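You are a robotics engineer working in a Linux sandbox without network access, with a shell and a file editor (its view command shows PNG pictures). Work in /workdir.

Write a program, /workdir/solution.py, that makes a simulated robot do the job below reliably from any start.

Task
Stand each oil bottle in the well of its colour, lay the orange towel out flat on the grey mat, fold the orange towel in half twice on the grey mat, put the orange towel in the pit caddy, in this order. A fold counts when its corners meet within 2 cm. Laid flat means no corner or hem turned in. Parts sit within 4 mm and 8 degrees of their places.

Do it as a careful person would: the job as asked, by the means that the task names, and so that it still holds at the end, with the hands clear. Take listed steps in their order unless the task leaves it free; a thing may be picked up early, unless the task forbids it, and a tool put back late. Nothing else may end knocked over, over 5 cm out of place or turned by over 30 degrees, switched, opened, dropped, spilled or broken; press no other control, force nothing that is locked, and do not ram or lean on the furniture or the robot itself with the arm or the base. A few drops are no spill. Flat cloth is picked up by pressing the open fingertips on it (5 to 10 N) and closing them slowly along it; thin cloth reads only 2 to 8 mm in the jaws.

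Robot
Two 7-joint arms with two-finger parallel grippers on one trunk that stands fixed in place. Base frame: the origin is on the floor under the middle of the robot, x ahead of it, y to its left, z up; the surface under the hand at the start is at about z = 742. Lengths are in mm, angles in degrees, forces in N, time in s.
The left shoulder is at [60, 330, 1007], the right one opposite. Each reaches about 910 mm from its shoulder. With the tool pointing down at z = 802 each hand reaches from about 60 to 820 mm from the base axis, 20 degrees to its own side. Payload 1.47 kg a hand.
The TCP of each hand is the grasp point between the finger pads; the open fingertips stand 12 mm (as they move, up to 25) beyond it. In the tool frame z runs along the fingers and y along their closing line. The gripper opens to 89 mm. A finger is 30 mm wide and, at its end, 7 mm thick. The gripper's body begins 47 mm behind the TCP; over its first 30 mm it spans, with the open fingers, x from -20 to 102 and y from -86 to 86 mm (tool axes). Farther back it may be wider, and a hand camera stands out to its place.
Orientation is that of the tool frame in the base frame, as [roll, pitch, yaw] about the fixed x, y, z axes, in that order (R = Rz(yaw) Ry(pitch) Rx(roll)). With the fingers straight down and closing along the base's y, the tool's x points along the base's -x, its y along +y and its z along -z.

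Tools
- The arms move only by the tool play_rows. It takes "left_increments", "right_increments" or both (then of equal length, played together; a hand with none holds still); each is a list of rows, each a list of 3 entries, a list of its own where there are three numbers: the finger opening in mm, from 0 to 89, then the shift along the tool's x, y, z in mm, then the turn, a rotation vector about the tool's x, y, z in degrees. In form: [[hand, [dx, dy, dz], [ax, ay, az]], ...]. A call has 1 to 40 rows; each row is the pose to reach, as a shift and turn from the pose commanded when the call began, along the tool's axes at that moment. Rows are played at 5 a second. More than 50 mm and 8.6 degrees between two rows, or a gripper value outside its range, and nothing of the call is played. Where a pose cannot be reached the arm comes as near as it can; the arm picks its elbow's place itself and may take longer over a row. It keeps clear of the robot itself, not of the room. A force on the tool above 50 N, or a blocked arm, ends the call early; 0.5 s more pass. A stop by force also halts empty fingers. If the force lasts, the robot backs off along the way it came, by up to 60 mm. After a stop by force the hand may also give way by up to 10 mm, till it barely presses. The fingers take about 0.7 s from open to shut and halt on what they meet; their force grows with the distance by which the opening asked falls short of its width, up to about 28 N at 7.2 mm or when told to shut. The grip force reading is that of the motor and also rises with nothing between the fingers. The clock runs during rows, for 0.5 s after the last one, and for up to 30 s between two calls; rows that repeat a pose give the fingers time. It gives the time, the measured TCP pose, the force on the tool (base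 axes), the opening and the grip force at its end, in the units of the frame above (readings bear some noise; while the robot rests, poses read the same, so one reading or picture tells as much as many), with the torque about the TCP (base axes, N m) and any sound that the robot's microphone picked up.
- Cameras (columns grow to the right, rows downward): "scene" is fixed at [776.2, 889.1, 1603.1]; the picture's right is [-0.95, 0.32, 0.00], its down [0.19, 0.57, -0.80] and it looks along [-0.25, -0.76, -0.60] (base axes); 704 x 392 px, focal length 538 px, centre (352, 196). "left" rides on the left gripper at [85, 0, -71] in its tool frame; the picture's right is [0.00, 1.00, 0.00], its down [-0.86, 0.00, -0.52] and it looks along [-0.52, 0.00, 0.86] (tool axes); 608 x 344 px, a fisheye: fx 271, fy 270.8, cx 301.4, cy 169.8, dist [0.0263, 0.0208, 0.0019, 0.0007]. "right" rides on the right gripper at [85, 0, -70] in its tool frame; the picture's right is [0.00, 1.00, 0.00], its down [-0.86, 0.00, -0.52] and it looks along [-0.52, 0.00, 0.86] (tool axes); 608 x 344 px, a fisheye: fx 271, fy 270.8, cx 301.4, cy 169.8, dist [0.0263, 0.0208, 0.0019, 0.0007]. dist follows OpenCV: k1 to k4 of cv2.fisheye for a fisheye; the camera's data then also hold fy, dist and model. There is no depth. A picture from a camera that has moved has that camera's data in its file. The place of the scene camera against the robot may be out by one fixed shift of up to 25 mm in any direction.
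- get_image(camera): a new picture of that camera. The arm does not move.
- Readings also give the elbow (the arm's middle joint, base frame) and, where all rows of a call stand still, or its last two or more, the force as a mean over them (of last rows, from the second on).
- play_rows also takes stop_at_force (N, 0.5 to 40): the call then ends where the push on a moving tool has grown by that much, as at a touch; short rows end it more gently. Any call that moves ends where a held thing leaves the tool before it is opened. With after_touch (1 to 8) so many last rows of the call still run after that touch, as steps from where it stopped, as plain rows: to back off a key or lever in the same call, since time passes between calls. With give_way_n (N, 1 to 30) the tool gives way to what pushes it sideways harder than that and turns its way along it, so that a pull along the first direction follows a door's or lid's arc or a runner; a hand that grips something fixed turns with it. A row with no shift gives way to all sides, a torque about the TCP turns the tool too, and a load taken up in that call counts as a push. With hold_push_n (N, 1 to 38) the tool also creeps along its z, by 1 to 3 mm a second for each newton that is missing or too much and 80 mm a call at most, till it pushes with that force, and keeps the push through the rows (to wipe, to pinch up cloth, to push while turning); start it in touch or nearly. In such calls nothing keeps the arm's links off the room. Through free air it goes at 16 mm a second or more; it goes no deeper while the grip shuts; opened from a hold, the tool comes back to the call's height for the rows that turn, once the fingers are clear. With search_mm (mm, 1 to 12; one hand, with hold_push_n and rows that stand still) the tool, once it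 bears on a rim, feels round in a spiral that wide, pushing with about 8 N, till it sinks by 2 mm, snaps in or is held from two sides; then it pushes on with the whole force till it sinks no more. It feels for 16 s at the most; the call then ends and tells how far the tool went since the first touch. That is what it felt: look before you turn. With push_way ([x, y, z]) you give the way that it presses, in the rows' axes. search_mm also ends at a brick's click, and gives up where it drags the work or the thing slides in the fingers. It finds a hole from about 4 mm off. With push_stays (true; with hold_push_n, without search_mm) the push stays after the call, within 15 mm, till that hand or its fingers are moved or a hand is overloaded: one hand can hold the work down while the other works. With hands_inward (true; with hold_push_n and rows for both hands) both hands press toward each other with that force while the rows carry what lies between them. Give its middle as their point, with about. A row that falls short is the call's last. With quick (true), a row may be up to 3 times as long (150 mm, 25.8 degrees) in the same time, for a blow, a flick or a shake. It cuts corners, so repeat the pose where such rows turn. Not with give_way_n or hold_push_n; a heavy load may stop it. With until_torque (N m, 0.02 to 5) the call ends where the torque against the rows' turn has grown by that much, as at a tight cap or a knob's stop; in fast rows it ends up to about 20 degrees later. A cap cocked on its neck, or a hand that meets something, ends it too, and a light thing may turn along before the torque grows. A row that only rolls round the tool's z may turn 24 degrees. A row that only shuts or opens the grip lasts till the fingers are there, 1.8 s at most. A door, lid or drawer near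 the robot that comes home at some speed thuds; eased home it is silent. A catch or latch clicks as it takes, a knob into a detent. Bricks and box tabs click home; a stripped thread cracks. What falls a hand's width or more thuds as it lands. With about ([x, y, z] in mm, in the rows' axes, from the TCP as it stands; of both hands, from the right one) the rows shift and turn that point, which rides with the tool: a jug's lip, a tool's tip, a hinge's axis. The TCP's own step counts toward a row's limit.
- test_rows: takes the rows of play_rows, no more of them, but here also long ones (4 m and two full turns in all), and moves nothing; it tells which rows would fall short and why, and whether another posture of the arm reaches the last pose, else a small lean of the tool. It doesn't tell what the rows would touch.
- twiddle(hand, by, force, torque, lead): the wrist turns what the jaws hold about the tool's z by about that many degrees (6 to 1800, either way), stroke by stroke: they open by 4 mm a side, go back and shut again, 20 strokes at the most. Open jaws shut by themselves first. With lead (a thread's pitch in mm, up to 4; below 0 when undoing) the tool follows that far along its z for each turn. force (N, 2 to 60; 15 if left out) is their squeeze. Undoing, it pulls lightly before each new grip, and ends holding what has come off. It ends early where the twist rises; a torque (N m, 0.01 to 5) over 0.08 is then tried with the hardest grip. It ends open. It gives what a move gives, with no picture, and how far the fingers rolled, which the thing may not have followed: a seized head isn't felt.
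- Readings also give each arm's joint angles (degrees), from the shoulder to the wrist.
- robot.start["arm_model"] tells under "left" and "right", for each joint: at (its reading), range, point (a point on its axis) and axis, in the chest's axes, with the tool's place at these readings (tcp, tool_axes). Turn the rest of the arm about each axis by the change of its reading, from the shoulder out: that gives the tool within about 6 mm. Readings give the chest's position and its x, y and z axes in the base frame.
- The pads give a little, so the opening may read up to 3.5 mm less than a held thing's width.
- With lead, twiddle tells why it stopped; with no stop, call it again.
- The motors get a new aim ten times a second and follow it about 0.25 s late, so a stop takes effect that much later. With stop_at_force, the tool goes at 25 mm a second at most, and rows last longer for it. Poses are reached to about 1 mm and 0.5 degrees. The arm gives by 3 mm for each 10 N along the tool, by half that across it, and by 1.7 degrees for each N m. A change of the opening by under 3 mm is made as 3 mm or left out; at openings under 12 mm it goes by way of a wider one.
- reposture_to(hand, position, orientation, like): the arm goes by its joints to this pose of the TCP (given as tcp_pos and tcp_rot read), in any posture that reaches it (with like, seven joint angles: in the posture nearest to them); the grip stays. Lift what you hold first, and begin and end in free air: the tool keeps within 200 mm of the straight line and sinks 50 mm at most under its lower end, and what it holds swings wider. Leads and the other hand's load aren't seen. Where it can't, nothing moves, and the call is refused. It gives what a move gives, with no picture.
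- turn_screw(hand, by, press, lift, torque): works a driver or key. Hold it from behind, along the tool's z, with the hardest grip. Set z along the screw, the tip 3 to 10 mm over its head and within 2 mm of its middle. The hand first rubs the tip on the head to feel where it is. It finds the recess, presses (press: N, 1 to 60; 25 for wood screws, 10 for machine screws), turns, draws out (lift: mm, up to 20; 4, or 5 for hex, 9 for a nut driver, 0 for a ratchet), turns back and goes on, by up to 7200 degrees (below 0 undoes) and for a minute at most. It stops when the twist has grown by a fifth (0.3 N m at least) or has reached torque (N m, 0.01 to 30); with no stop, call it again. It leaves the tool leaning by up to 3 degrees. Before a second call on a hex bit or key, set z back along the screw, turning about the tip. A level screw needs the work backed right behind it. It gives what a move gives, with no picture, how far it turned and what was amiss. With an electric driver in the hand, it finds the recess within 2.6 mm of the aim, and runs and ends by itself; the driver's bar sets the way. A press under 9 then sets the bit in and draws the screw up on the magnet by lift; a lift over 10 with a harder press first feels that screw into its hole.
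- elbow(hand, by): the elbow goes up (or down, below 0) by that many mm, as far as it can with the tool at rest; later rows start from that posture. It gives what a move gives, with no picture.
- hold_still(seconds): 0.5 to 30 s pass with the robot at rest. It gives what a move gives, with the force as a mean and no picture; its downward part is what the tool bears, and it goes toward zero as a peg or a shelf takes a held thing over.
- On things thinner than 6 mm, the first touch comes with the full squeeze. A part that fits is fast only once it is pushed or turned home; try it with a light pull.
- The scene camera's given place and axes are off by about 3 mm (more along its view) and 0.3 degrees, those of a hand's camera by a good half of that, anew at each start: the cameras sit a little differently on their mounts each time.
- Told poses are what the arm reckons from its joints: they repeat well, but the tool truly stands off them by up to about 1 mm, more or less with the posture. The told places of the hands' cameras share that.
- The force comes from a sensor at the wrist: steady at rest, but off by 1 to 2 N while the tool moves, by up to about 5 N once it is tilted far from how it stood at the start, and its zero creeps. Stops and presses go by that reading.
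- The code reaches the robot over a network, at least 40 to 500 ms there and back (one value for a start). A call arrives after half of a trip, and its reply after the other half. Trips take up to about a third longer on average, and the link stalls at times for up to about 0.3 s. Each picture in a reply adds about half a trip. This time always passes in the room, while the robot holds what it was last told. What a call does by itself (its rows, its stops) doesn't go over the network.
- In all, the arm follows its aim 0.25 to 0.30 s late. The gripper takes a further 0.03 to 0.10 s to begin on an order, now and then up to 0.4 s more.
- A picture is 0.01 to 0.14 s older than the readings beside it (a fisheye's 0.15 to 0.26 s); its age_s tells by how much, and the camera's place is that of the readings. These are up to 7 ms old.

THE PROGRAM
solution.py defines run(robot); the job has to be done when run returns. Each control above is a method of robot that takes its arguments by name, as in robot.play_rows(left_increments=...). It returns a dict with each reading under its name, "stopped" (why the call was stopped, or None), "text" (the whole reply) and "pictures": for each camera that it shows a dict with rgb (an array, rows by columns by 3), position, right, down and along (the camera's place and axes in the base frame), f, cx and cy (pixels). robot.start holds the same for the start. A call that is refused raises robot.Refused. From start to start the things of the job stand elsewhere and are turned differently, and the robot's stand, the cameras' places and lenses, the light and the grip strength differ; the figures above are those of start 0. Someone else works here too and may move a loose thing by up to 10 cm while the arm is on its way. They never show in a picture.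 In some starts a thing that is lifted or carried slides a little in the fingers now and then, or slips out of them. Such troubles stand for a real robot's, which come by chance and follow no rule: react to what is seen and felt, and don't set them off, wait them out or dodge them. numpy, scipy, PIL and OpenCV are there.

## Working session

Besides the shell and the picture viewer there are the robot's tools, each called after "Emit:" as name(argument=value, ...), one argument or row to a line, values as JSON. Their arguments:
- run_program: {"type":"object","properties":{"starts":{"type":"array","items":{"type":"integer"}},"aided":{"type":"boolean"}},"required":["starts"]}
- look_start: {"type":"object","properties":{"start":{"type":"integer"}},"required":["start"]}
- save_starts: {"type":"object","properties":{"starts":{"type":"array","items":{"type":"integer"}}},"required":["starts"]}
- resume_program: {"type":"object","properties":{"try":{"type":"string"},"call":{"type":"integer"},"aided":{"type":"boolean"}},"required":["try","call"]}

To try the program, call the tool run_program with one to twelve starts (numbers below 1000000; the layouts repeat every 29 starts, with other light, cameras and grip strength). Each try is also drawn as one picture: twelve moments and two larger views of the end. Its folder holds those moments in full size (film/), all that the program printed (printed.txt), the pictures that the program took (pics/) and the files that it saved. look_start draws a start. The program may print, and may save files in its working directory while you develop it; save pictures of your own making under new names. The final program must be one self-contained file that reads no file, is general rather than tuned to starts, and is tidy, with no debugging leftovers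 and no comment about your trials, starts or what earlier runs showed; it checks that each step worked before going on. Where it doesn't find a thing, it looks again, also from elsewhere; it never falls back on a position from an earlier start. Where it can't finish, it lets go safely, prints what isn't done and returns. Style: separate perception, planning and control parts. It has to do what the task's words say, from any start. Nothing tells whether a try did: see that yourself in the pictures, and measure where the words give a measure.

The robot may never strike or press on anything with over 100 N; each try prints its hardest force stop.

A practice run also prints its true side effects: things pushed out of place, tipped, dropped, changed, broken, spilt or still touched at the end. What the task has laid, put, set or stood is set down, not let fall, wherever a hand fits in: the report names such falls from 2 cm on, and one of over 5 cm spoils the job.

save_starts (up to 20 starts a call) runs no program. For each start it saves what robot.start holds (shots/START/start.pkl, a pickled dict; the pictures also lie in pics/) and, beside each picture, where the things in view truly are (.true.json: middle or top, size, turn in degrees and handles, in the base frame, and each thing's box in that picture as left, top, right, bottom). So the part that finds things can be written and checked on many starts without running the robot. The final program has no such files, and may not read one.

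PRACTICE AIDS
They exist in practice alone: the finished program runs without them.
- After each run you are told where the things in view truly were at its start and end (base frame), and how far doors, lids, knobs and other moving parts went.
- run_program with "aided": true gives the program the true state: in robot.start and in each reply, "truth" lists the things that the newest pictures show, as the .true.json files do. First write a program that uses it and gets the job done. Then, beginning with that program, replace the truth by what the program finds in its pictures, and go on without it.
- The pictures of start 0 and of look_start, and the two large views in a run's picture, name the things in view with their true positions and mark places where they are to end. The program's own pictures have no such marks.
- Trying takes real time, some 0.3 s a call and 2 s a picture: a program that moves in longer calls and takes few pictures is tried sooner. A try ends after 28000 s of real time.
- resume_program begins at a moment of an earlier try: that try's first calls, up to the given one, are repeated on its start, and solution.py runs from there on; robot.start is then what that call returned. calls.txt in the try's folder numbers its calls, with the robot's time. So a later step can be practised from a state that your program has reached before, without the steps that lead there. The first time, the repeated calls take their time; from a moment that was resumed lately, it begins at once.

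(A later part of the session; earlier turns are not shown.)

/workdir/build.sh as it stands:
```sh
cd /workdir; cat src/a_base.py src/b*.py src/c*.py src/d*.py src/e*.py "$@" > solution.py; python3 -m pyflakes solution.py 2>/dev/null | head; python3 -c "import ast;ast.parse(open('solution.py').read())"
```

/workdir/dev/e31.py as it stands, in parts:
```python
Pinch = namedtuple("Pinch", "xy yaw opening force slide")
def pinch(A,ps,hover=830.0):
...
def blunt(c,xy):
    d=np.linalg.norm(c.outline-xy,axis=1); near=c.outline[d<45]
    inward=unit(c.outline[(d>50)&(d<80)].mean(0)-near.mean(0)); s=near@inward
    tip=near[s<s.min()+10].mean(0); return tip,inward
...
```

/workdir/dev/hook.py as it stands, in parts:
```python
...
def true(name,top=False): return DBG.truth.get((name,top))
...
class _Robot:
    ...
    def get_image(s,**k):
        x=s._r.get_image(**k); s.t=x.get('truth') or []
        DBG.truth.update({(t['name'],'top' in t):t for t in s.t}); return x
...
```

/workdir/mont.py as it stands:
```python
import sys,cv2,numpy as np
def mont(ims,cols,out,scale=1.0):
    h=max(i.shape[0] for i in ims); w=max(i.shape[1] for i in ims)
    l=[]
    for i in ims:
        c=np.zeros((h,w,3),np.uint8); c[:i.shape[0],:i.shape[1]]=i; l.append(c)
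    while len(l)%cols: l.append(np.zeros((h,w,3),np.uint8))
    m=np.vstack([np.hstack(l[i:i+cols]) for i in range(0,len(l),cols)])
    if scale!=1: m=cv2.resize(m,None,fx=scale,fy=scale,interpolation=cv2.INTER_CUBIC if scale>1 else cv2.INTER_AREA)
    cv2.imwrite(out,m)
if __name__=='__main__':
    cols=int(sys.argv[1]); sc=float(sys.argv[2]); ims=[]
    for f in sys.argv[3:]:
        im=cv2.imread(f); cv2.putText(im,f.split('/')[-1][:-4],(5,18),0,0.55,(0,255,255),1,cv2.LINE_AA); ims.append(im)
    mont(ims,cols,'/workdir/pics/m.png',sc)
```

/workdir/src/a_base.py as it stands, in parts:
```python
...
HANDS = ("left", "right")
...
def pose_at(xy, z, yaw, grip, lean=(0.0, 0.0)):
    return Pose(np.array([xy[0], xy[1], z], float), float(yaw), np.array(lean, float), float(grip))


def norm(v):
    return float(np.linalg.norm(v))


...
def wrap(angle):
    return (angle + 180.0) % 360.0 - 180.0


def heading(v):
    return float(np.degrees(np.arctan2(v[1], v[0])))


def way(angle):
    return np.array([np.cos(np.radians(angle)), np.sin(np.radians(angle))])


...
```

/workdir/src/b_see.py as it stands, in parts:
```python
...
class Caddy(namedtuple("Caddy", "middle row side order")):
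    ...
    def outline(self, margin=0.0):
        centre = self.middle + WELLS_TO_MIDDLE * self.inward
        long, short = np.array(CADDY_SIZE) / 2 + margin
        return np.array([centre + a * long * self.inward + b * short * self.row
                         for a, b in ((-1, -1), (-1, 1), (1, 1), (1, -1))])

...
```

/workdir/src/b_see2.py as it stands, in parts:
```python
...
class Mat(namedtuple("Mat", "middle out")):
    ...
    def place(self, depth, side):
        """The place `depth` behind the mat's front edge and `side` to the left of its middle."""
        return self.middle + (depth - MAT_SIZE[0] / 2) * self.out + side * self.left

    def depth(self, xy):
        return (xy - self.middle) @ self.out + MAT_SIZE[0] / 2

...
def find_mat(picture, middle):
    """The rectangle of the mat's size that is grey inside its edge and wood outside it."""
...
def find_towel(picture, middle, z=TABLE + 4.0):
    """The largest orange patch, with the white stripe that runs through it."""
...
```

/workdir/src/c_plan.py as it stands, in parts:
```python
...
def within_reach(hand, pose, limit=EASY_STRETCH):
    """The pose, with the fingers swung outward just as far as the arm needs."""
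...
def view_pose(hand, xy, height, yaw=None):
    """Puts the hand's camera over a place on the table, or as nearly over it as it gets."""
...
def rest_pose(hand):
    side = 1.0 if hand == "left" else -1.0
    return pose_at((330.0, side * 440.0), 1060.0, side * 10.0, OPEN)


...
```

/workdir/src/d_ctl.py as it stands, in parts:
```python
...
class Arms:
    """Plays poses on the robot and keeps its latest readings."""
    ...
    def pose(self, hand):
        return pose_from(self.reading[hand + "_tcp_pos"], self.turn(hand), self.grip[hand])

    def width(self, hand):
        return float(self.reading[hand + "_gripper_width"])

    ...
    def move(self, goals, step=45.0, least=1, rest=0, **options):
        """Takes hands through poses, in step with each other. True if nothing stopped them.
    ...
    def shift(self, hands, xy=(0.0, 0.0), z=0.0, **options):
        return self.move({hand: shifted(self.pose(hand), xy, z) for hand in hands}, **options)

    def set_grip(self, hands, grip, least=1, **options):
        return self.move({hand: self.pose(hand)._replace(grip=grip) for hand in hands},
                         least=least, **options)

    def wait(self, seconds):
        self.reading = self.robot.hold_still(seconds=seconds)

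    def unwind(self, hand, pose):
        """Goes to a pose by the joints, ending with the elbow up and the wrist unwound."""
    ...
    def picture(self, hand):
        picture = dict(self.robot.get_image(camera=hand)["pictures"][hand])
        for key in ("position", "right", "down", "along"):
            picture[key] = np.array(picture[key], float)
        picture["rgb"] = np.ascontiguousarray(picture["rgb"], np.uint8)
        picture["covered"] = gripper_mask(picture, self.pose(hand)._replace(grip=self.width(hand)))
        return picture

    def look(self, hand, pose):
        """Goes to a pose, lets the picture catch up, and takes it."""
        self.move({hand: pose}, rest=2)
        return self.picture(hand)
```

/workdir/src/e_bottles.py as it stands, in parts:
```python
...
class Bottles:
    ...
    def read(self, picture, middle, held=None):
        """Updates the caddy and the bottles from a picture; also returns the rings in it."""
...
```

Emit:
run_program(
  starts=[1,2,3,5,10],
  aided=true,
)

```text
start 1: the program ran to its end; ended at 60 s after 20 calls; force stops 0; side effects: none; picture: runs/028_start1/film.png
truly, at the start (base frame, mm): pit caddy middle [631.0, 4.0, 761.0], turned -166.0 degrees; green capped oil middle [564.0, 41.0, 793.0], turned -166.0 degrees; yellow capped oil middle [673.0, 68.0, 792.0], turned -166.0 degrees; red capped oil middle [603.0, -1.0, 793.0], turned -166.0 degrees; blue capped oil middle [618.0, 55.0, 792.0], turned -166.0 degrees; purple capped oil middle [658.0, 13.0, 793.0], turned -166.0 degrees; orange towel middle [323.0, 154.0, 762.0], its own corners [[334.0, 143.0, 743.0], [412.0, 199.0, 751.0], [356.0, 238.0, 776.0], [361.0, 19.0, 743.0]], 25% lying open; grey mat top [465.0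, -255.0, 741.0], turned 90.0 degrees; pit caddy top [636.0, -16.0, 745.0], turned 14.0 degrees; red tape gun middle [624.0, 302.0, 769.0], turned 10.0 degrees; brown spares carton right bottom flap middle [499.0, 465.0, 744.0], turned to -0.0 degrees (shut 90.0, open 0.0); brown spares carton back bottom flap middle [495.0, 495.0, 751.0], turned to 0.0 degrees (shut 90.0, open 0.0); brown spares carton right wall middle [582.0, 465.0, 744.0], turned to 2.0 degrees (shut 90.0, open 0.0); brown spares carton back wall middle [582.0, 495.0, 751.0], turned to 178.0 degrees (shut 90.0, open 0.0)
truly, at the end (base frame, mm): pit caddy middle [631.0, 4.0, 761.0], turned -166.0 degrees; green capped oil middle [564.0, 41.0, 793.0], turned -166.0 degrees; yellow capped oil middle [673.0, 68.0, 792.0], turned -166.0 degrees; red capped oil middle [603.0, -1.0, 793.0], turned -166.0 degrees; blue capped oil middle [618.0, 55.0, 792.0], turned -166.0 degrees; purple capped oil middle [658.0, 13.0, 793.0], turned -166.0 degrees; orange towel middle [433.0, -317.0, 752.0], its own corners [[349.0, -199.0, 744.0], [471.0, -145.0, 753.0], [279.0, -393.0, 744.0], [504.0, -502.0, 760.0]], 53% lying open; grey mat top [465.0, -255.0, 741.0], turned 90.0 degrees; pit caddy top [636.0, -16.0, 745.0], turned 14.0 degrees; brown spares carton back bottom flap middle [495.0, 495.0, 751.0], turned to 0.0 degrees (shut 90.0, open 0.0); brown spares carton right bottom flap middle [499.0, 465.0, 744.0], turned to -0.0 degrees (shut 90.0, open 0.0); brown spares carton back wall middle [582.0, 495.0, 751.0], turned to 178.0 degrees (shut 90.0, open 0.0); brown spares carton right wall middle [582.0, 465.0, 744.0], turned to 2.0 degrees (shut 90.0, open 0.0); brown spares carton front bottom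 flap middle [495.0, 635.0, 742.0], turned to 0.0 degrees (shut 90.0, open 0.0); folded club t-shirt middle [345.0, -605.0, 771.0], turned -89.0 degrees; brown spares carton left bottom flap middle [499.0, 665.0, 748.0], turned to 0.0 degrees (shut 90.0, open 0.0)
truly, parts that move: brown spares carton right bottom flap turns from 90 (shut) to 0 (open) degrees: -0 at the start, -0 to -0 on the way, -0 at the end; brown spares carton back bottom flap turns from 90 (shut) to 0 (open) degrees: 0 at the start, 0 to 0 on the way, 0 at the end; brown spares carton right wall turns from 90 (shut) to 0 (open) degrees: 2 at the start, 2 to 2 on the way, 2 at the end; brown spares carton back wall turns from 90 (shut) to 0 (open) degrees: 178 at the start, 178 to 178 on the way, 178 at the end; brown spares carton front bottom flap turns from 90 (shut) to 0 (open) degrees: 0 at the start, 0 to 0 on the way, 0 at the end; brown spares carton left bottom flap turns from 90 (shut) to 0 (open) degrees: 0 at the start, 0 to 0 on the way, 0 at the end; brown spares carton right top flap turns from 90 (shut) to 0 (open) degrees: -0 at the start, -0 to -0 on the way, -0 at the end; brown spares carton back top flap turns from 90 (shut) to 0 (open) degrees: 0 at the start, 0 to 0 on the way, 0 at the end
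[(765, 6.0), (771, 11.5)] [10.0, 4.8]

start 2: the program ran to its end; ended at 59 s after 20 calls; force stops 0; side effects: none; picture: runs/028_start2/film.png
truly, at the start (base frame, mm): pit caddy middle [576.0, 67.0, 761.0], turned 158.0 degrees; green capped oil middle [543.0, 136.0, 792.0], turned 158.0 degrees; yellow capped oil middle [647.0, 95.0, 793.0], turned 158.0 degrees; red capped oil middle [550.0, 79.0, 793.0], turned 158.0 degrees; blue capped oil middle [595.0, 116.0, 792.0], turned 158.0 degrees; purple capped oil middle [602.0, 59.0, 793.0], turned 158.0 degrees; orange towel middle [279.0, 206.0, 760.0], its own corners [[289.0, 156.0, 743.0], [356.0, 271.0, 748.0], [294.0, 303.0, 757.0], [359.0, 97.0, 743.0]], 28% lying open; grey mat top [465.0, -205.0, 741.0], turned 90.0 degrees; pit caddy top [568.0, 48.0, 745.0], turned -22.0 degrees; red tape gun middle [624.0, 352.0, 769.0], turned 10.0 degrees; brown spares carton right bottom flap middle [499.0, 515.0, 744.0], turned to -0.0 degrees (shut 90.0, open 0.0); brown spares carton right wall middle [582.0, 515.0, 744.0], turned to 2.0 degrees (shut 90.0, open 0.0); brown spares carton back bottom flap middle [495.0, 545.0, 751.0], turned to 0.0 degrees (shut 90.0, open 0.0); brown spares carton back wall middle [582.0, 545.0, 751.0], turned to 178.0 degrees (shut 90.0, open 0.0)
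truly, at the end (base frame, mm): pit caddy middle [576.0, 67.0, 761.0], turned 158.0 degrees; green capped oil middle [543.0, 136.0, 792.0], turned 158.0 degrees; yellow capped oil middle [647.0, 95.0, 793.0], turned 158.0 degrees; red capped oil middle [550.0, 79.0, 793.0], turned 158.0 degrees; blue capped oil middle [595.0, 116.0, 792.0], turned 158.0 degrees; purple capped oil middle [602.0, 59.0, 793.0], turned 158.0 degrees; orange towel middle [423.0, -264.0, 757.0], its own corners [[354.0, -141.0, 744.0], [513.0, -141.0, 760.0], [476.0, -256.0, 753.0], [453.0, -470.0, 766.0]], 36% lying open; grey mat top [465.0, -205.0, 741.0], turned 90.0 degrees; pit caddy top [568.0, 48.0, 745.0], turned -22.0 degrees; brown spares carton right bottom flap middle [499.0, 515.0, 744.0], turned to -0.0 degrees (shut 90.0, open 0.0); brown spares carton back bottom flap middle [495.0, 545.0, 751.0], turned to 0.0 degrees (shut 90.0, open 0.0); brown spares carton right wall middle [582.0, 515.0, 744.0], turned to 2.0 degrees (shut 90.0, open 0.0); brown spares carton back wall middle [582.0, 545.0, 751.0], turned to 178.0 degrees (shut 90.0, open 0.0); folded club t-shirt middle [345.0, -555.0, 771.0], turned -89.0 degrees; folded club t-shirt middle [355.0, -551.0, 750.0], turned -91.0 degrees; brown spares carton front bottom flap middle [495.0, 685.0, 742.0], turned to 0.0 degrees (shut 90.0, open 0.0)
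truly, parts that move: brown spares carton right bottom flap turns from 90 (shut) to 0 (open) degrees: -0 at the start, -0 to -0 on the way, -0 at the end; brown spares carton right wall turns from 90 (shut) to 0 (open) degrees: 2 at the start, 2 to 2 on the way, 2 at the end; brown spares carton back bottom flap turns from 90 (shut) to 0 (open) degrees: 0 at the start, 0 to 0 on the way, 0 at the end; brown spares carton back wall turns from 90 (shut) to 0 (open) degrees: 178 at the start, 178 to 178 on the way, 178 at the end; brown spares carton front bottom flap turns from 90 (shut) to 0 (open) degrees: 0 at the start, 0 to 0 on the way, 0 at the end; brown spares carton left bottom flap turns from 90 (shut) to 0 (open) degrees: 0 at the start, 0 to 0 on the way, 0 at the end; brown spares carton right top flap turns from 90 (shut) to 0 (open) degrees: -0 at the start, -0 to -0 on the way, -0 at the end; brown spares carton back top flap turns from 90 (shut) to 0 (open) degrees: 0 at the start, 0 to 0 on the way, 0 at the end
[(769, 6.8), (770, 9.4)] [7.6, 6.5]

start 3: the program ran to its end; ended at 55 s after 20 calls; force stops 0; side effects: none; picture: runs/028_start3/film.png
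truly, at the start (base frame, mm): pit caddy middle [639.0, 53.0, 760.0], turned -87.0 degrees; green capped oil middle [590.0, -5.0, 791.0], turned -87.0 degrees; yellow capped oil middle [584.0, 106.0, 791.0], turned -87.0 degrees; red capped oil middle [639.0, 25.0, 791.0], turned -87.0 degrees; blue capped oil middle [587.0, 51.0, 791.0], turned -87.0 degrees; purple capped oil middle [636.0, 81.0, 791.0], turned -87.0 degrees; orange towel middle [344.0, 18.0, 761.0], its own corners [[342.0, -12.0, 743.0], [445.0, 57.0, 749.0], [400.0, 90.0, 757.0], [358.0, -112.0, 766.0]], 28% lying open; grey mat top [515.0, -305.0, 741.0], turned 90.0 degrees; pit caddy top [659.0, 54.0, 744.0], turned 93.0 degrees; red tape gun middle [674.0, 252.0, 769.0], turned 10.0 degrees; brown spares carton right bottom flap middle [549.0, 415.0, 744.0], turned to -0.0 degrees (shut 90.0, open 0.0); brown spares carton back bottom flap middle [545.0, 445.0, 751.0], turned to 0.0 degrees (shut 90.0, open 0.0); brown spares carton right wall middle [632.0, 415.0, 744.0], turned to 2.0 degrees (shut 90.0, open 0.0); brown spares carton back wall middle [632.0, 445.0, 751.0], turned to 178.0 degrees (shut 90.0, open 0.0); brown spares carton back top flap middle [718.0, 445.0, 751.0], turned to 0.0 degrees (shut 90.0, open 0.0); brown spares carton front bottom flap middle [545.0, 585.0, 742.0], turned to 0.0 degrees (shut 90.0, open 0.0)
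truly, at the end (base frame, mm): pit caddy middle [639.0, 53.0, 760.0], turned -87.0 degrees; green capped oil middle [590.0, -5.0, 791.0], turned -87.0 degrees; yellow capped oil middle [584.0, 106.0, 791.0], turned -87.0 degrees; red capped oil middle [639.0, 25.0, 791.0], turned -87.0 degrees; blue capped oil middle [587.0, 51.0, 791.0], turned -87.0 degrees; purple capped oil middle [636.0, 81.0, 791.0], turned -87.0 degrees; orange towel middle [477.0, -368.0, 754.0], its own corners [[409.0, -289.0, 744.0], [546.0, -200.0, 745.0], [428.0, -479.0, 744.0], [490.0, -569.0, 760.0]], 45% lying open; grey mat top [515.0, -305.0, 741.0], turned 90.0 degrees; pit caddy top [659.0, 54.0, 744.0], turned 93.0 degrees; brown spares carton back bottom flap middle [545.0, 445.0, 751.0], turned to 0.0 degrees (shut 90.0, open 0.0); brown spares carton right bottom flap middle [549.0, 415.0, 744.0], turned to -0.0 degrees (shut 90.0, open 0.0); brown spares carton front bottom flap middle [545.0, 585.0, 742.0], turned to 0.0 degrees (shut 90.0, open 0.0); folded club t-shirt middle [395.0, -655.0, 771.0], turned -89.0 degrees; brown spares carton left bottom flap middle [549.0, 615.0, 748.0], turned to 0.0 degrees (shut 90.0, open 0.0); folded club t-shirt middle [405.0, -650.0, 750.0], turned -91.0 degrees; brown spares carton back wall middle [632.0, 445.0, 751.0], turned to 178.0 degrees (shut 90.0, open 0.0)
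truly, parts that move: brown spares carton right bottom flap turns from 90 (shut) to 0 (open) degrees: -0 at the start, -0 to -0 on the way, -0 at the end; brown spares carton back bottom flap turns from 90 (shut) to 0 (open) degrees: 0 at the start, 0 to 0 on the way, 0 at the end; brown spares carton right wall turns from 90 (shut) to 0 (open) degrees: 2 at the start, 2 to 2 on the way, 2 at the end; brown spares carton back wall turns from 90 (shut) to 0 (open) degrees: 178 at the start, 178 to 178 on the way, 178 at the end; brown spares carton back top flap turns from 90 (shut) to 0 (open) degrees: 0 at the start, 0 to 0 on the way, 0 at the end; brown spares carton front bottom flap turns from 90 (shut) to 0 (open) degrees: 0 at the start, 0 to 0 on the way, 0 at the end; brown spares carton left bottom flap turns from 90 (shut) to 0 (open) degrees: 0 at the start, 0 to 0 on the way, 0 at the end
[(770, 6.5), (769, 9.6)] [9.6, 4.8]

start 5: the program ran to its end; ended at 59 s after 20 calls; force stops 0; side effects: none; picture: runs/028_start5/film.png
truly, at the start (base frame, mm): pit caddy middle [588.0, 162.0, 760.0], turned -90.0 degrees; green capped oil middle [536.0, 106.0, 791.0], turned -90.0 degrees; yellow capped oil middle [536.0, 218.0, 791.0], turned -90.0 degrees; red capped oil middle [586.0, 134.0, 791.0], turned -90.0 degrees; blue capped oil middle [536.0, 162.0, 791.0], turned -90.0 degrees; purple capped oil middle [586.0, 190.0, 791.0], turned -90.0 degrees; orange towel middle [308.0, 214.0, 759.0], its own corners [[323.0, 192.0, 743.0], [397.0, 281.0, 749.0], [200.0, 278.0, 743.0], [359.0, 115.0, 746.0]], 30% lying open; grey mat top [465.0, -205.0, 741.0], turned 90.0 degrees; pit caddy top [608.0, 162.0, 744.0], turned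 90.0 degrees; red tape gun middle [624.0, 352.0, 769.0], turned 10.0 degrees; brown spares carton right bottom flap middle [499.0, 515.0, 744.0], turned to -0.0 degrees (shut 90.0, open 0.0); brown spares carton right wall middle [582.0, 515.0, 744.0], turned to 2.0 degrees (shut 90.0, open 0.0); brown spares carton back bottom flap middle [495.0, 545.0, 751.0], turned to 0.0 degrees (shut 90.0, open 0.0); brown spares carton back wall middle [582.0, 545.0, 751.0], turned to 178.0 degrees (shut 90.0, open 0.0); brown spares carton back top flap middle [668.0, 545.0, 751.0], turned to 0.0 degrees (shut 90.0, open 0.0)
truly, at the end (base frame, mm): pit caddy middle [588.0, 162.0, 760.0], turned -90.0 degrees; green capped oil middle [536.0, 106.0, 791.0], turned -90.0 degrees; yellow capped oil middle [536.0, 218.0, 791.0], turned -90.0 degrees; red capped oil middle [586.0, 134.0, 791.0], turned -90.0 degrees; blue capped oil middle [536.0, 162.0, 791.0], turned -90.0 degrees; purple capped oil middle [586.0, 190.0, 791.0], turned -90.0 degrees; orange towel middle [429.0, -272.0, 757.0], its own corners [[370.0, -178.0, 744.0], [486.0, -116.0, 754.0], [302.0, -350.0, 744.0], [490.0, -411.0, 748.0]], 36% lying open; grey mat top [465.0, -205.0, 741.0], turned 90.0 degrees; pit caddy top [608.0, 162.0, 744.0], turned 90.0 degrees; brown spares carton right bottom flap middle [499.0, 515.0, 744.0], turned to -0.0 degrees (shut 90.0, open 0.0); brown spares carton back bottom flap middle [495.0, 545.0, 751.0], turned to 0.0 degrees (shut 90.0, open 0.0); brown spares carton right wall middle [582.0, 515.0, 744.0], turned to 2.0 degrees (shut 90.0, open 0.0); brown spares carton back wall middle [582.0, 545.0, 751.0], turned to 178.0 degrees (shut 90.0, open 0.0); folded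 club t-shirt middle [345.0, -555.0, 771.0], turned -89.0 degrees; folded club t-shirt middle [355.0, -551.0, 750.0], turned -91.0 degrees; brown spares carton front bottom flap middle [495.0, 685.0, 742.0], turned to 0.0 degrees (shut 90.0, open 0.0)
truly, parts that move: brown spares carton right bottom flap turns from 90 (shut) to 0 (open) degrees: -0 at the start, -0 to -0 on the way, -0 at the end; brown spares carton right wall turns from 90 (shut) to 0 (open) degrees: 2 at the start, 2 to 2 on the way, 2 at the end; brown spares carton back bottom flap turns from 90 (shut) to 0 (open) degrees: 0 at the start, 0 to 0 on the way, 0 at the end; brown spares carton back wall turns from 90 (shut) to 0 (open) degrees: 178 at the start, 178 to 178 on the way, 178 at the end; brown spares carton back top flap turns from 90 (shut) to 0 (open) degrees: 0 at the start, 0 to 0 on the way, 0 at the end; brown spares carton front bottom flap turns from 90 (shut) to 0 (open) degrees: 0 at the start, 0 to 0 on the way, 0 at the end; brown spares carton left bottom flap turns from 90 (shut) to 0 (open) degrees: 0 at the start, 0 to 0 on the way, 0 at the end; brown spares carton right top flap turns from 90 (shut) to 0 (open) degrees: -0 at the start, -0 to -0 on the way, -0 at the end
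[(765, 6.1), (770, 10.6)] [9.9, 5.3]

start 10: the program ran to its end; ended at 59 s after 20 calls; force stops 0; side effects: none; picture: runs/028_start10/film.png
truly, at the start (base frame, mm): pit caddy middle [575.0, 100.0, 761.0], turned 179.0 degrees; green capped oil middle [520.0, 154.0, 792.0], turned 179.0 degrees; yellow capped oil middle [632.0, 151.0, 792.0], turned 179.0 degrees; red capped oil middle [547.0, 103.0, 792.0], turned 179.0 degrees; blue capped oil middle [576.0, 152.0, 792.0], turned 179.0 degrees; purple capped oil middle [603.0, 102.0, 792.0], turned 179.0 degrees; orange towel middle [346.0, 224.0, 760.0], its own corners [[354.0, 209.0, 743.0], [449.0, 251.0, 744.0], [270.0, 304.0, 748.0], [353.0, 107.0, 782.0]], 27% lying open; grey mat top [515.0, -205.0, 741.0], turned 90.0 degrees; pit caddy top [574.0, 80.0, 745.0], turned -1.0 degrees; red tape gun middle [674.0, 352.0, 769.0], turned 10.0 degrees
truly, at the end (base frame, mm): pit caddy middle [575.0, 100.0, 761.0], turned 179.0 degrees; green capped oil middle [520.0, 154.0, 792.0], turned 179.0 degrees; yellow capped oil middle [632.0, 151.0, 792.0], turned 179.0 degrees; red capped oil middle [547.0, 103.0, 792.0], turned 179.0 degrees; blue capped oil middle [576.0, 152.0, 792.0], turned 179.0 degrees; purple capped oil middle [603.0, 102.0, 792.0], turned 179.0 degrees; orange towel middle [489.0, -271.0, 751.0], its own corners [[414.0, -187.0, 744.0], [506.0, -94.0, 744.0], [324.0, -346.0, 744.0], [530.0, -487.0, 752.0]], 59% lying open; grey mat top [515.0, -205.0, 741.0], turned 90.0 degrees; pit caddy top [574.0, 80.0, 745.0], turned -1.0 degrees; brown spares carton back bottom flap middle [545.0, 545.0, 751.0], turned to 0.0 degrees (shut 90.0, open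 0.0); brown spares carton right bottom flap middle [549.0, 515.0, 744.0], turned to -0.0 degrees (shut 90.0, open 0.0); folded club t-shirt middle [395.0, -555.0, 771.0], turned -89.0 degrees; folded club t-shirt middle [405.0, -550.0, 750.0], turned -91.0 degrees; brown spares carton right wall middle [632.0, 515.0, 744.0], turned to 2.0 degrees (shut 90.0, open 0.0); brown spares carton back wall middle [632.0, 545.0, 751.0], turned to 178.0 degrees (shut 90.0, open 0.0)
truly, parts that move: brown spares carton back bottom flap turns from 90 (shut) to 0 (open) degrees: 0 at the start, 0 to 0 on the way, 0 at the end; brown spares carton right bottom flap turns from 90 (shut) to 0 (open) degrees: -0 at the start, -0 to -0 on the way, -0 at the end; brown spares carton right wall turns from 90 (shut) to 0 (open) degrees: 2 at the start, 2 to 2 on the way, 2 at the end; brown spares carton back wall turns from 90 (shut) to 0 (open) degrees: 178 at the start, 178 to 178 on the way, 178 at the end; brown spares carton right top flap turns from 90 (shut) to 0 (open) degrees: -0 at the start, -0 to -0 on the way, -0 at the end; brown spares carton back top flap turns from 90 (shut) to 0 (open) degrees: 0 at the start, 0 to 0 on the way, 0 at the end
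[(772, 8.0), (769, 10.4)] [9.2, 7.2]
```

```bash
cd /workdir; python3 dev/show.py 5 $(for r in runs/027* runs/028*; do ls $r/v_* | tail -1; done); grep '!!' runs/02[78]*/log.txt
```

```text
runs/028_start10/log.txt:   !! off left [3.8, 7.1, 0.0] 0.3 stretch 588 roll 91
runs/028_start3/log.txt:   !! off left [-4.8, -5.1, -4.6] 0.4 stretch 592 roll 111
runs/028_start3/log.txt:   !! off left [3.5, 8.6, -0.4] 0.5 stretch 624 roll 96
```

View /workdir/pics/m.png

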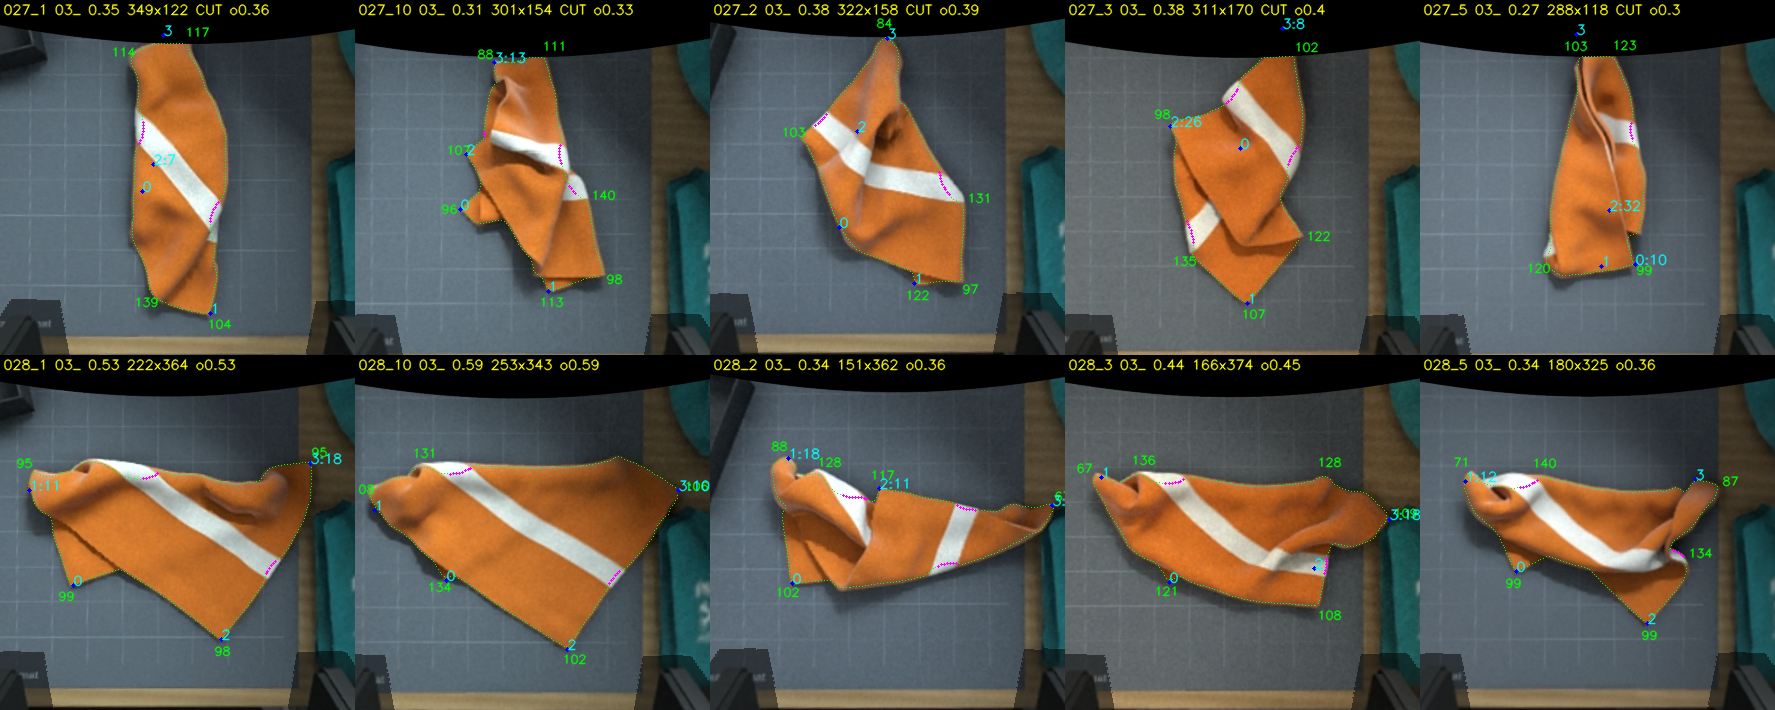

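```bash
cd /workdir; cat > dev/e32.py <<'E'
exec(open('/workdir/dev/e31.py').read().split('def run')[0]) if 0 else None
E
python3 - <<'E'
s=open('/workdir/dev/e31.py').read().split('def run')[0]
s+='''
def run(robot):
    A=Arms(robot)
    A.unwind('right',view_pose('right',(560,-230),470,0)); A.unwind('left',rest_pose('left')); mat=find_mat(A.picture('right'),(560,-230)); A.move({'right':rest_pose('right')})
    t=true('orange towel'); p=A.look('left',view_pose('left',t['centre'][:2],330,0)); c=find_towel(p,t['centre'][:2],752)
    a=max(range(60,136,5),key=lambda a:np.ptp(c.outline@way(a))); s=c.outline@way(a); side=-60; Z=np.zeros(2); hs=HANDS
    ps={}
    for h,i in (('left',s.argmax()),('right',s.argmin())):
        tip,inward=blunt(c,c.outline[i]); q=tip+20*inward
        while mat.depth(q)<-18: q=q+2*inward
        ps[h]=Pinch(q,heading(-inward),70 if norm(q-tip)<25 else 86,7,Z)
    ps['left']=ps['left']._replace(yaw=min((ps['left'].yaw,ps['left'].yaw+180),key=lambda y:abs(wrap(y-10))))
    print(a,[round(wrap(p.yaw)) for p in ps.values()])
    pinch(A,ps)
    Y={h:wrap(p.yaw-(a-90)) for h,p in ps.items()}
    def two(xy,z,w): return {h:within_reach(h,pose_at(xy+s*w/2*mat.left,z,Y[h],0)) for h,s in (('left',1),('right',-1))}
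    def go(path,**k): return A.move({h:[q[h] for q in path] for h in HANDS},**k)
    w=norm(ps['left'].xy-ps['right'].xy); xy=mat.place(20,side)
    go([two(c.middle,950,w),two(c.middle,1140,w),two(xy,1140,w)],step=30)
    go([two(xy,1140,400)],step=3,stop_at_force=1.5); w=norm(A.pose('left').pos-A.pose('right').pos)-6
    A.wait(1); robot.get_image(camera='scene')
    go([two(xy,1090,w),two(mat.place(270,side),830,w),two(mat.place(280,side),795,w)],step=20)
    print(round(w),[A.width(h) for h in hs])
    A.set_grip(hs,60,least=3); A.shift(hs,z=130,step=25)
    A.move({'left':rest_pose('left')}); A.look('right',view_pose('right',mat.place(200,side),430,0))
'''
open('/workdir/dev/e32.py','w').write(s)
E
sh build.sh dev/e32.py dev/hook.py
```

```text
(no output)
```

Emit:
run_program(
  starts=[4,2,11,5,13,14],
  aided=true,
)

```text
start 4: the program ran to its end; ended at 58 s after 21 calls; force stops 0; side effects: none; picture: runs/029_start4/film.png
truly, at the start (base frame, mm): pit caddy middle [574.0, 115.0, 761.0], turned 172.0 degrees; green capped oil middle [526.0, 174.0, 792.0], turned 172.0 degrees; yellow capped oil middle [637.0, 159.0, 792.0], turned 172.0 degrees; red capped oil middle [547.0, 121.0, 793.0], turned 172.0 degrees; blue capped oil middle [582.0, 166.0, 792.0], turned 172.0 degrees; purple capped oil middle [602.0, 113.0, 793.0], turned 172.0 degrees; orange towel middle [284.0, 255.0, 756.0], its own corners [[301.0, 251.0, 743.0], [369.0, 316.0, 743.0], [320.0, 332.0, 784.0], [330.0, 103.0, 764.0]], 29% lying open; grey mat top [515.0, -155.0, 741.0], turned 90.0 degrees; pit caddy top [572.0, 95.0, 745.0], turned -8.0 degrees
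truly, at the end (base frame, mm): pit caddy middle [574.0, 115.0, 761.0], turned 172.0 degrees; green capped oil middle [526.0, 174.0, 792.0], turned 172.0 degrees; yellow capped oil middle [637.0, 159.0, 792.0], turned 172.0 degrees; red capped oil middle [547.0, 121.0, 793.0], turned 172.0 degrees; blue capped oil middle [582.0, 166.0, 792.0], turned 172.0 degrees; purple capped oil middle [602.0, 113.0, 793.0], turned 172.0 degrees; orange towel middle [548.0, -163.0, 761.0], its own corners [[460.0, -176.0, 744.0], [484.0, -128.0, 744.0], [604.0, -114.0, 747.0], [592.0, -320.0, 744.0]], 29% lying open; grey mat top [515.0, -155.0, 741.0], turned 90.0 degrees; pit caddy top [572.0, 95.0, 745.0], turned -8.0 degrees; brown spares carton right bottom flap middle [550.0, 565.0, 744.0], turned to -0.0 degrees (shut 90.0, open 0.0); brown spares carton back bottom flap middle [546.0, 595.0, 751.0], turned to 0.0 degrees (shut 90.0, open 0.0); folded club t-shirt middle [395.0, -505.0, 771.0], turned -89.0 degrees; folded club t-shirt middle [405.0, -501.0, 750.0], turned -91.0 degrees
truly, parts that move: brown spares carton right bottom flap turns from 90 (shut) to 0 (open) degrees: -0 at the start, -0 to -0 on the way, -0 at the end; brown spares carton back bottom flap turns from 90 (shut) to 0 (open) degrees: 0 at the start, 0 to 0 on the way, 0 at the end; brown spares carton right wall turns from 90 (shut) to 0 (open) degrees: 2 at the start, 2 to 2 on the way, 2 at the end
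110 [-51, -64]
[(775, 10.8), (765, 9.2)] 218 [9.2, 8.4]

start 2: the program ran to its end; ended at 64 s after 21 calls; force stops 0; side effects: none; picture: runs/029_start2/film.png
truly, at the start (base frame, mm): pit caddy middle [576.0, 67.0, 761.0], turned 158.0 degrees; green capped oil middle [543.0, 136.0, 792.0], turned 158.0 degrees; yellow capped oil middle [647.0, 95.0, 793.0], turned 158.0 degrees; red capped oil middle [550.0, 79.0, 793.0], turned 158.0 degrees; blue capped oil middle [595.0, 116.0, 792.0], turned 158.0 degrees; purple capped oil middle [602.0, 59.0, 793.0], turned 158.0 degrees; orange towel middle [279.0, 206.0, 760.0], its own corners [[289.0, 156.0, 743.0], [356.0, 271.0, 748.0], [294.0, 303.0, 757.0], [359.0, 97.0, 743.0]], 28% lying open; grey mat top [465.0, -205.0, 741.0], turned 90.0 degrees; pit caddy top [568.0, 48.0, 745.0], turned -22.0 degrees; red tape gun middle [624.0, 352.0, 769.0], turned 10.0 degrees; brown spares carton right bottom flap middle [499.0, 515.0, 744.0], turned to -0.0 degrees (shut 90.0, open 0.0); brown spares carton right wall middle [582.0, 515.0, 744.0], turned to 2.0 degrees (shut 90.0, open 0.0); brown spares carton back bottom flap middle [495.0, 545.0, 751.0], turned to 0.0 degrees (shut 90.0, open 0.0); brown spares carton back wall middle [582.0, 545.0, 751.0], turned to 178.0 degrees (shut 90.0, open 0.0)
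truly, at the end (base frame, mm): pit caddy middle [591.0, 85.0, 761.0], turned 160.0 degrees; green capped oil middle [556.0, 153.0, 792.0], turned 160.0 degrees; yellow capped oil middle [662.0, 116.0, 792.0], turned 160.0 degrees; red capped oil middle [565.0, 96.0, 793.0], turned 160.0 degrees; blue capped oil middle [609.0, 134.0, 792.0], turned 160.0 degrees; purple capped oil middle [618.0, 77.0, 793.0], turned 160.0 degrees; orange towel middle [328.0, -426.0, 761.0], its own corners [[237.0, -476.0, 789.0], [239.0, -389.0, 744.0], [317.0, -458.0, 758.0], [523.0, -487.0, 764.0]], 37% lying open; grey mat top [465.0, -205.0, 741.0], turned 90.0 degrees; pit caddy top [584.0, 66.0, 745.0], turned -20.0 degrees; brown spares carton right bottom flap middle [499.0, 515.0, 744.0], turned to -0.0 degrees (shut 90.0, open 0.0); brown spares carton back bottom flap middle [495.0, 545.0, 751.0], turned to 0.0 degrees (shut 90.0, open 0.0); brown spares carton right wall middle [582.0, 515.0, 744.0], turned to 2.0 degrees (shut 90.0, open 0.0); brown spares carton back wall middle [582.0, 545.0, 751.0], turned to 178.0 degrees (shut 90.0, open 0.0); folded club t-shirt middle [345.0, -555.0, 771.0], turned -89.0 degrees; folded club t-shirt middle [355.0, -551.0, 750.0], turned -91.0 degrees; brown spares carton front bottom flap middle [495.0, 685.0, 742.0], turned to 0.0 degrees (shut 90.0, open 0.0)
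truly, parts that move: brown spares carton right bottom flap turns from 90 (shut) to 0 (open) degrees: -0 at the start, -0 to -0 on the way, -0 at the end; brown spares carton right wall turns from 90 (shut) to 0 (open) degrees: 2 at the start, 2 to 2 on the way, 2 at the end; brown spares carton back bottom flap turns from 90 (shut) to 0 (open) degrees: 0 at the start, 0 to 0 on the way, 0 at the end; brown spares carton back wall turns from 90 (shut) to 0 (open) degrees: 178 at the start, 178 to 178 on the way, 178 at the end; brown spares carton front bottom flap turns from 90 (shut) to 0 (open) degrees: 0 at the start, 0 to 0 on the way, 0 at the end; brown spares carton left bottom flap turns from 90 (shut) to 0 (open) degrees: 0 at the start, 0 to 0 on the way, 0 at the end
135 [-16, -24]
[(791, 41.0), (771, 33.5)] 394 [0.0, 6.5]

start 11: the program ran to its end; ended at 61 s after 21 calls; force stops 0; side effects: none; picture: runs/029_start11/film.png
truly, at the start (base frame, mm): pit caddy middle [742.0, 153.0, 760.0], turned -91.0 degrees; green capped oil middle [689.0, 98.0, 791.0], turned -91.0 degrees; yellow capped oil middle [691.0, 210.0, 791.0], turned -91.0 degrees; red capped oil middle [740.0, 125.0, 791.0], turned -91.0 degrees; blue capped oil middle [690.0, 154.0, 791.0], turned -91.0 degrees; purple capped oil middle [741.0, 181.0, 791.0], turned -91.0 degrees; orange towel middle [460.0, 227.0, 763.0], its own corners [[470.0, 221.0, 743.0], [546.0, 291.0, 763.0], [486.0, 316.0, 791.0], [509.0, 102.0, 743.0]], 26% lying open; grey mat top [615.0, -205.0, 741.0], turned 90.0 degrees; pit caddy top [762.0, 152.0, 744.0], turned 89.0 degrees; brown spares carton right bottom flap middle [650.0, 515.0, 744.0], turned to -0.0 degrees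 (shut 90.0, open 0.0); brown spares carton back bottom flap middle [646.0, 545.0, 751.0], turned to 0.0 degrees (shut 90.0, open 0.0)
truly, at the end (base frame, mm): pit caddy middle [742.0, 153.0, 760.0], turned -91.0 degrees; green capped oil middle [689.0, 98.0, 791.0], turned -91.0 degrees; yellow capped oil middle [691.0, 210.0, 791.0], turned -91.0 degrees; red capped oil middle [740.0, 125.0, 791.0], turned -91.0 degrees; blue capped oil middle [690.0, 154.0, 791.0], turned -91.0 degrees; purple capped oil middle [741.0, 181.0, 791.0], turned -91.0 degrees; orange towel middle [647.0, -238.0, 759.0], its own corners [[561.0, -192.0, 744.0], [732.0, -147.0, 744.0], [719.0, -156.0, 767.0], [669.0, -387.0, 744.0]], 31% lying open; grey mat top [615.0, -205.0, 741.0], turned 90.0 degrees; pit caddy top [762.0, 152.0, 744.0], turned 89.0 degrees; folded club t-shirt middle [495.0, -555.0, 771.0], turned -89.0 degrees; folded club t-shirt middle [505.0, -551.0, 750.0], turned -91.0 degrees
truly, parts that move: brown spares carton right bottom flap turns from 90 (shut) to 0 (open) degrees: -0 at the start, -0 to -0 on the way, -0 at the end; brown spares carton back bottom flap turns from 90 (shut) to 0 (open) degrees: 0 at the start, 0 to 0 on the way, 0 at the end; brown spares carton right wall turns from 90 (shut) to 0 (open) degrees: 2 at the start, 2 to 2 on the way, 2 at the end; brown spares carton back wall turns from 90 (shut) to 0 (open) degrees: 178 at the start, 178 to 178 on the way, 178 at the end; brown spares carton right top flap turns from 90 (shut) to 0 (open) degrees: -0 at the start, -0 to -0 on the way, -0 at the end; brown spares carton front bottom flap turns from 90 (shut) to 0 (open) degrees: 0 at the start, 0 to 0 on the way, 0 at the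 end
90 [-65, -70]
[(771, 7.2), (765, 6.1)] 210 [6.4, 6.4]

start 5: the program ran to its end; ended at 60 s after 21 calls; force stops 0; side effects: none; picture: runs/029_start5/film.png
truly, at the start (base frame, mm): pit caddy middle [588.0, 162.0, 760.0], turned -90.0 degrees; green capped oil middle [536.0, 106.0, 791.0], turned -90.0 degrees; yellow capped oil middle [536.0, 218.0, 791.0], turned -90.0 degrees; red capped oil middle [586.0, 134.0, 791.0], turned -90.0 degrees; blue capped oil middle [536.0, 162.0, 791.0], turned -90.0 degrees; purple capped oil middle [586.0, 190.0, 791.0], turned -90.0 degrees; orange towel middle [308.0, 214.0, 759.0], its own corners [[323.0, 192.0, 743.0], [397.0, 281.0, 749.0], [200.0, 278.0, 743.0], [359.0, 115.0, 746.0]], 30% lying open; grey mat top [465.0, -205.0, 741.0], turned 90.0 degrees; pit caddy top [608.0, 162.0, 744.0], turned 90.0 degrees; red tape gun middle [624.0, 352.0, 769.0], turned 10.0 degrees; brown spares carton right bottom flap middle [499.0, 515.0, 744.0], turned to -0.0 degrees (shut 90.0, open 0.0); brown spares carton right wall middle [582.0, 515.0, 744.0], turned to 2.0 degrees (shut 90.0, open 0.0); brown spares carton back bottom flap middle [495.0, 545.0, 751.0], turned to 0.0 degrees (shut 90.0, open 0.0); brown spares carton back wall middle [582.0, 545.0, 751.0], turned to 178.0 degrees (shut 90.0, open 0.0); brown spares carton back top flap middle [668.0, 545.0, 751.0], turned to 0.0 degrees (shut 90.0, open 0.0)
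truly, at the end (base frame, mm): pit caddy middle [588.0, 162.0, 760.0], turned -90.0 degrees; green capped oil middle [536.0, 106.0, 791.0], turned -90.0 degrees; yellow capped oil middle [536.0, 218.0, 791.0], turned -90.0 degrees; red capped oil middle [586.0, 134.0, 791.0], turned -90.0 degrees; blue capped oil middle [536.0, 162.0, 791.0], turned -90.0 degrees; purple capped oil middle [586.0, 190.0, 791.0], turned -90.0 degrees; orange towel middle [471.0, -247.0, 756.0], its own corners [[359.0, -353.0, 746.0], [365.0, -112.0, 747.0], [487.0, -126.0, 772.0], [436.0, -365.0, 759.0]], 44% lying open; grey mat top [465.0, -205.0, 741.0], turned 90.0 degrees; pit caddy top [608.0, 162.0, 744.0], turned 90.0 degrees; brown spares carton right bottom flap middle [499.0, 515.0, 744.0], turned to -0.0 degrees (shut 90.0, open 0.0); brown spares carton back bottom flap middle [495.0, 545.0, 751.0], turned to 0.0 degrees (shut 90.0, open 0.0); brown spares carton right wall middle [582.0, 515.0, 744.0], turned to 2.0 degrees (shut 90.0, open 0.0); brown spares carton back wall middle [582.0, 545.0, 751.0], turned to 178.0 degrees (shut 90.0, open 0.0); folded club t-shirt middle [345.0, -555.0, 771.0], turned -89.0 degrees; folded club t-shirt middle [355.0, -551.0, 750.0], turned -91.0 degrees; brown spares carton front bottom flap middle [495.0, 685.0, 742.0], turned to 0.0 degrees (shut 90.0, open 0.0)
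truly, parts that move: brown spares carton right bottom flap turns from 90 (shut) to 0 (open) degrees: -0 at the start, -0 to -0 on the way, -0 at the end; brown spares carton right wall turns from 90 (shut) to 0 (open) degrees: 2 at the start, 2 to 2 on the way, 2 at the end; brown spares carton back bottom flap turns from 90 (shut) to 0 (open) degrees: 0 at the start, 0 to 0 on the way, 0 at the end; brown spares carton back wall turns from 90 (shut) to 0 (open) degrees: 178 at the start, 178 to 178 on the way, 178 at the end; brown spares carton back top flap turns from 90 (shut) to 0 (open) degrees: 0 at the start, 0 to 0 on the way, 0 at the end; brown spares carton front bottom flap turns from 90 (shut) to 0 (open) degrees: 0 at the start, 0 to 0 on the way, 0 at the end; brown spares carton left bottom flap turns from 90 (shut) to 0 (open) degrees: 0 at the start, 0 to 0 on the way, 0 at the end
125 [-37, -61]
[(772, 9.5), (765, 5.3)] 205 [9.1, 4.9]

start 13: the program ran to its end; ended at 64 s after 21 calls; force stops 0; side effects: none; picture: runs/029_start13/film.png
truly, at the start (base frame, mm): pit caddy middle [679.0, 99.0, 761.0], turned -176.0 degrees; green capped oil middle [620.0, 148.0, 792.0], turned -176.0 degrees; yellow capped oil middle [731.0, 155.0, 792.0], turned -176.0 degrees; red capped oil middle [651.0, 100.0, 793.0], turned -176.0 degrees; blue capped oil middle [676.0, 151.0, 792.0], turned -176.0 degrees; purple capped oil middle [707.0, 104.0, 792.0], turned -176.0 degrees; orange towel middle [420.0, 191.0, 763.0], its own corners [[433.0, 185.0, 743.0], [510.0, 250.0, 752.0], [355.0, 242.0, 788.0], [482.0, 80.0, 743.0]], 27% lying open; grey mat top [615.0, -205.0, 741.0], turned 90.0 degrees; pit caddy top [681.0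, 79.0, 745.0], turned 4.0 degrees; brown spares carton right bottom flap middle [649.0, 515.0, 744.0], turned to -0.0 degrees (shut 90.0, open 0.0); brown spares carton back bottom flap middle [645.0, 545.0, 751.0], turned to 0.0 degrees (shut 90.0, open 0.0); red tape gun middle [774.0, 352.0, 769.0], turned 10.0 degrees; brown spares carton right wall middle [732.0, 515.0, 744.0], turned to 2.0 degrees (shut 90.0, open 0.0); brown spares carton back wall middle [732.0, 545.0, 751.0], turned to 178.0 degrees (shut 90.0, open 0.0)
truly, at the end (base frame, mm): pit caddy middle [679.0, 99.0, 761.0], turned -176.0 degrees; green capped oil middle [620.0, 148.0, 792.0], turned -176.0 degrees; yellow capped oil middle [731.0, 155.0, 792.0], turned -176.0 degrees; red capped oil middle [651.0, 100.0, 793.0], turned -176.0 degrees; blue capped oil middle [676.0, 151.0, 792.0], turned -176.0 degrees; purple capped oil middle [707.0, 104.0, 792.0], turned -176.0 degrees; orange towel middle [635.0, -242.0, 756.0], its own corners [[495.0, -224.0, 744.0], [594.0, -112.0, 746.0], [733.0, -179.0, 744.0], [668.0, -409.0, 744.0]], 40% lying open; grey mat top [615.0, -205.0, 741.0], turned 90.0 degrees; pit caddy top [681.0, 79.0, 745.0], turned 4.0 degrees; folded club t-shirt middle [495.0, -554.0, 771.0], turned -89.0 degrees; folded club t-shirt middle [505.0, -550.0, 750.0], turned -91.0 degrees
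truly, parts that move: brown spares carton right bottom flap turns from 90 (shut) to 0 (open) degrees: -0 at the start, -0 to -0 on the way, -0 at the end; brown spares carton back bottom flap turns from 90 (shut) to 0 (open) degrees: 0 at the start, 0 to 0 on the way, 0 at the end; brown spares carton right wall turns from 90 (shut) to 0 (open) degrees: 2 at the start, 2 to 2 on the way, 2 at the end; brown spares carton back wall turns from 90 (shut) to 0 (open) degrees: 178 at the start, 178 to 178 on the way, 178 at the end
105 [70, -65]
[(772, 8.0), (769, 6.0)] 223 [7.7, 5.3]

start 14: the program ran to its end; ended at 70 s after 21 calls; force stops 0; side effects: none; picture: runs/029_start14/film.png
truly, at the start (base frame, mm): pit caddy middle [647.0, 188.0, 761.0], turned 9.0 degrees; green capped oil middle [710.0, 145.0, 793.0], turned 9.0 degrees; yellow capped oil middle [600.0, 128.0, 793.0], turned 9.0 degrees; red capped oil middle [675.0, 190.0, 793.0], turned 9.0 degrees; blue capped oil middle [655.0, 136.0, 793.0], turned 9.0 degrees; purple capped oil middle [619.0, 181.0, 793.0], turned 9.0 degrees; orange towel middle [390.0, 329.0, 763.0], its own corners [[399.0, 315.0, 743.0], [466.0, 399.0, 754.0], [402.0, 430.0, 783.0], [462.0, 247.0, 743.0]], 26% lying open; grey mat top [565.0, -105.0, 741.0], turned 90.0 degrees; pit caddy top [644.0, 207.0, 745.0], turned -171.0 degrees
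truly, at the end (base frame, mm): pit caddy middle [647.0, 188.0, 761.0], turned 9.0 degrees; green capped oil middle [710.0, 145.0, 793.0], turned 9.0 degrees; yellow capped oil middle [600.0, 128.0, 793.0], turned 9.0 degrees; red capped oil middle [675.0, 190.0, 793.0], turned 9.0 degrees; blue capped oil middle [655.0, 136.0, 793.0], turned 9.0 degrees; purple capped oil middle [619.0, 181.0, 793.0], turned 9.0 degrees; orange towel middle [602.0, -157.0, 756.0], its own corners [[491.0, -188.0, 744.0], [611.0, -29.0, 746.0], [654.0, -53.0, 770.0], [679.0, -299.0, 749.0]], 37% lying open; grey mat top [565.0, -105.0, 741.0], turned 90.0 degrees; pit caddy top [644.0, 207.0, 745.0], turned -171.0 degrees; folded club t-shirt middle [445.0, -455.0, 771.0], turned -89.0 degrees; folded club t-shirt middle [455.0, -450.0, 750.0], turned -91.0 degrees
truly, parts that move: brown spares carton right bottom flap turns from 90 (shut) to 0 (open) degrees: -0 at the start, -0 to -0 on the way, -0 at the end; brown spares carton back bottom flap turns from 90 (shut) to 0 (open) degrees: 0 at the start, 0 to 0 on the way, 0 at the end; brown spares carton right wall turns from 90 (shut) to 0 (open) degrees: 2 at the start, 2 to 2 on the way, 2 at the end; brown spares carton back wall turns from 90 (shut) to 0 (open) degrees: 178 at the start, 178 to 178 on the way, 178 at the end; brown spares carton front bottom flap turns from 90 (shut) to 0 (open) degrees: 0 at the start, 0 to 0 on the way, 0 at the end; brown spares carton right top flap turns from 90 (shut) to 0 (open) degrees: -0 at the start, -0 to -0 on the way, -0 at the end
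95 [-57, -95]
[(771, 6.7), (771, 8.8)] 202 [6.1, 8.0]
```

```bash
cd /workdir; python3 dev/show.py 3 $(for r in runs/029*; do ls $r/v_* | tail -1; done); grep '!!' runs/029*/log.txt
```

```text
(no output)
```

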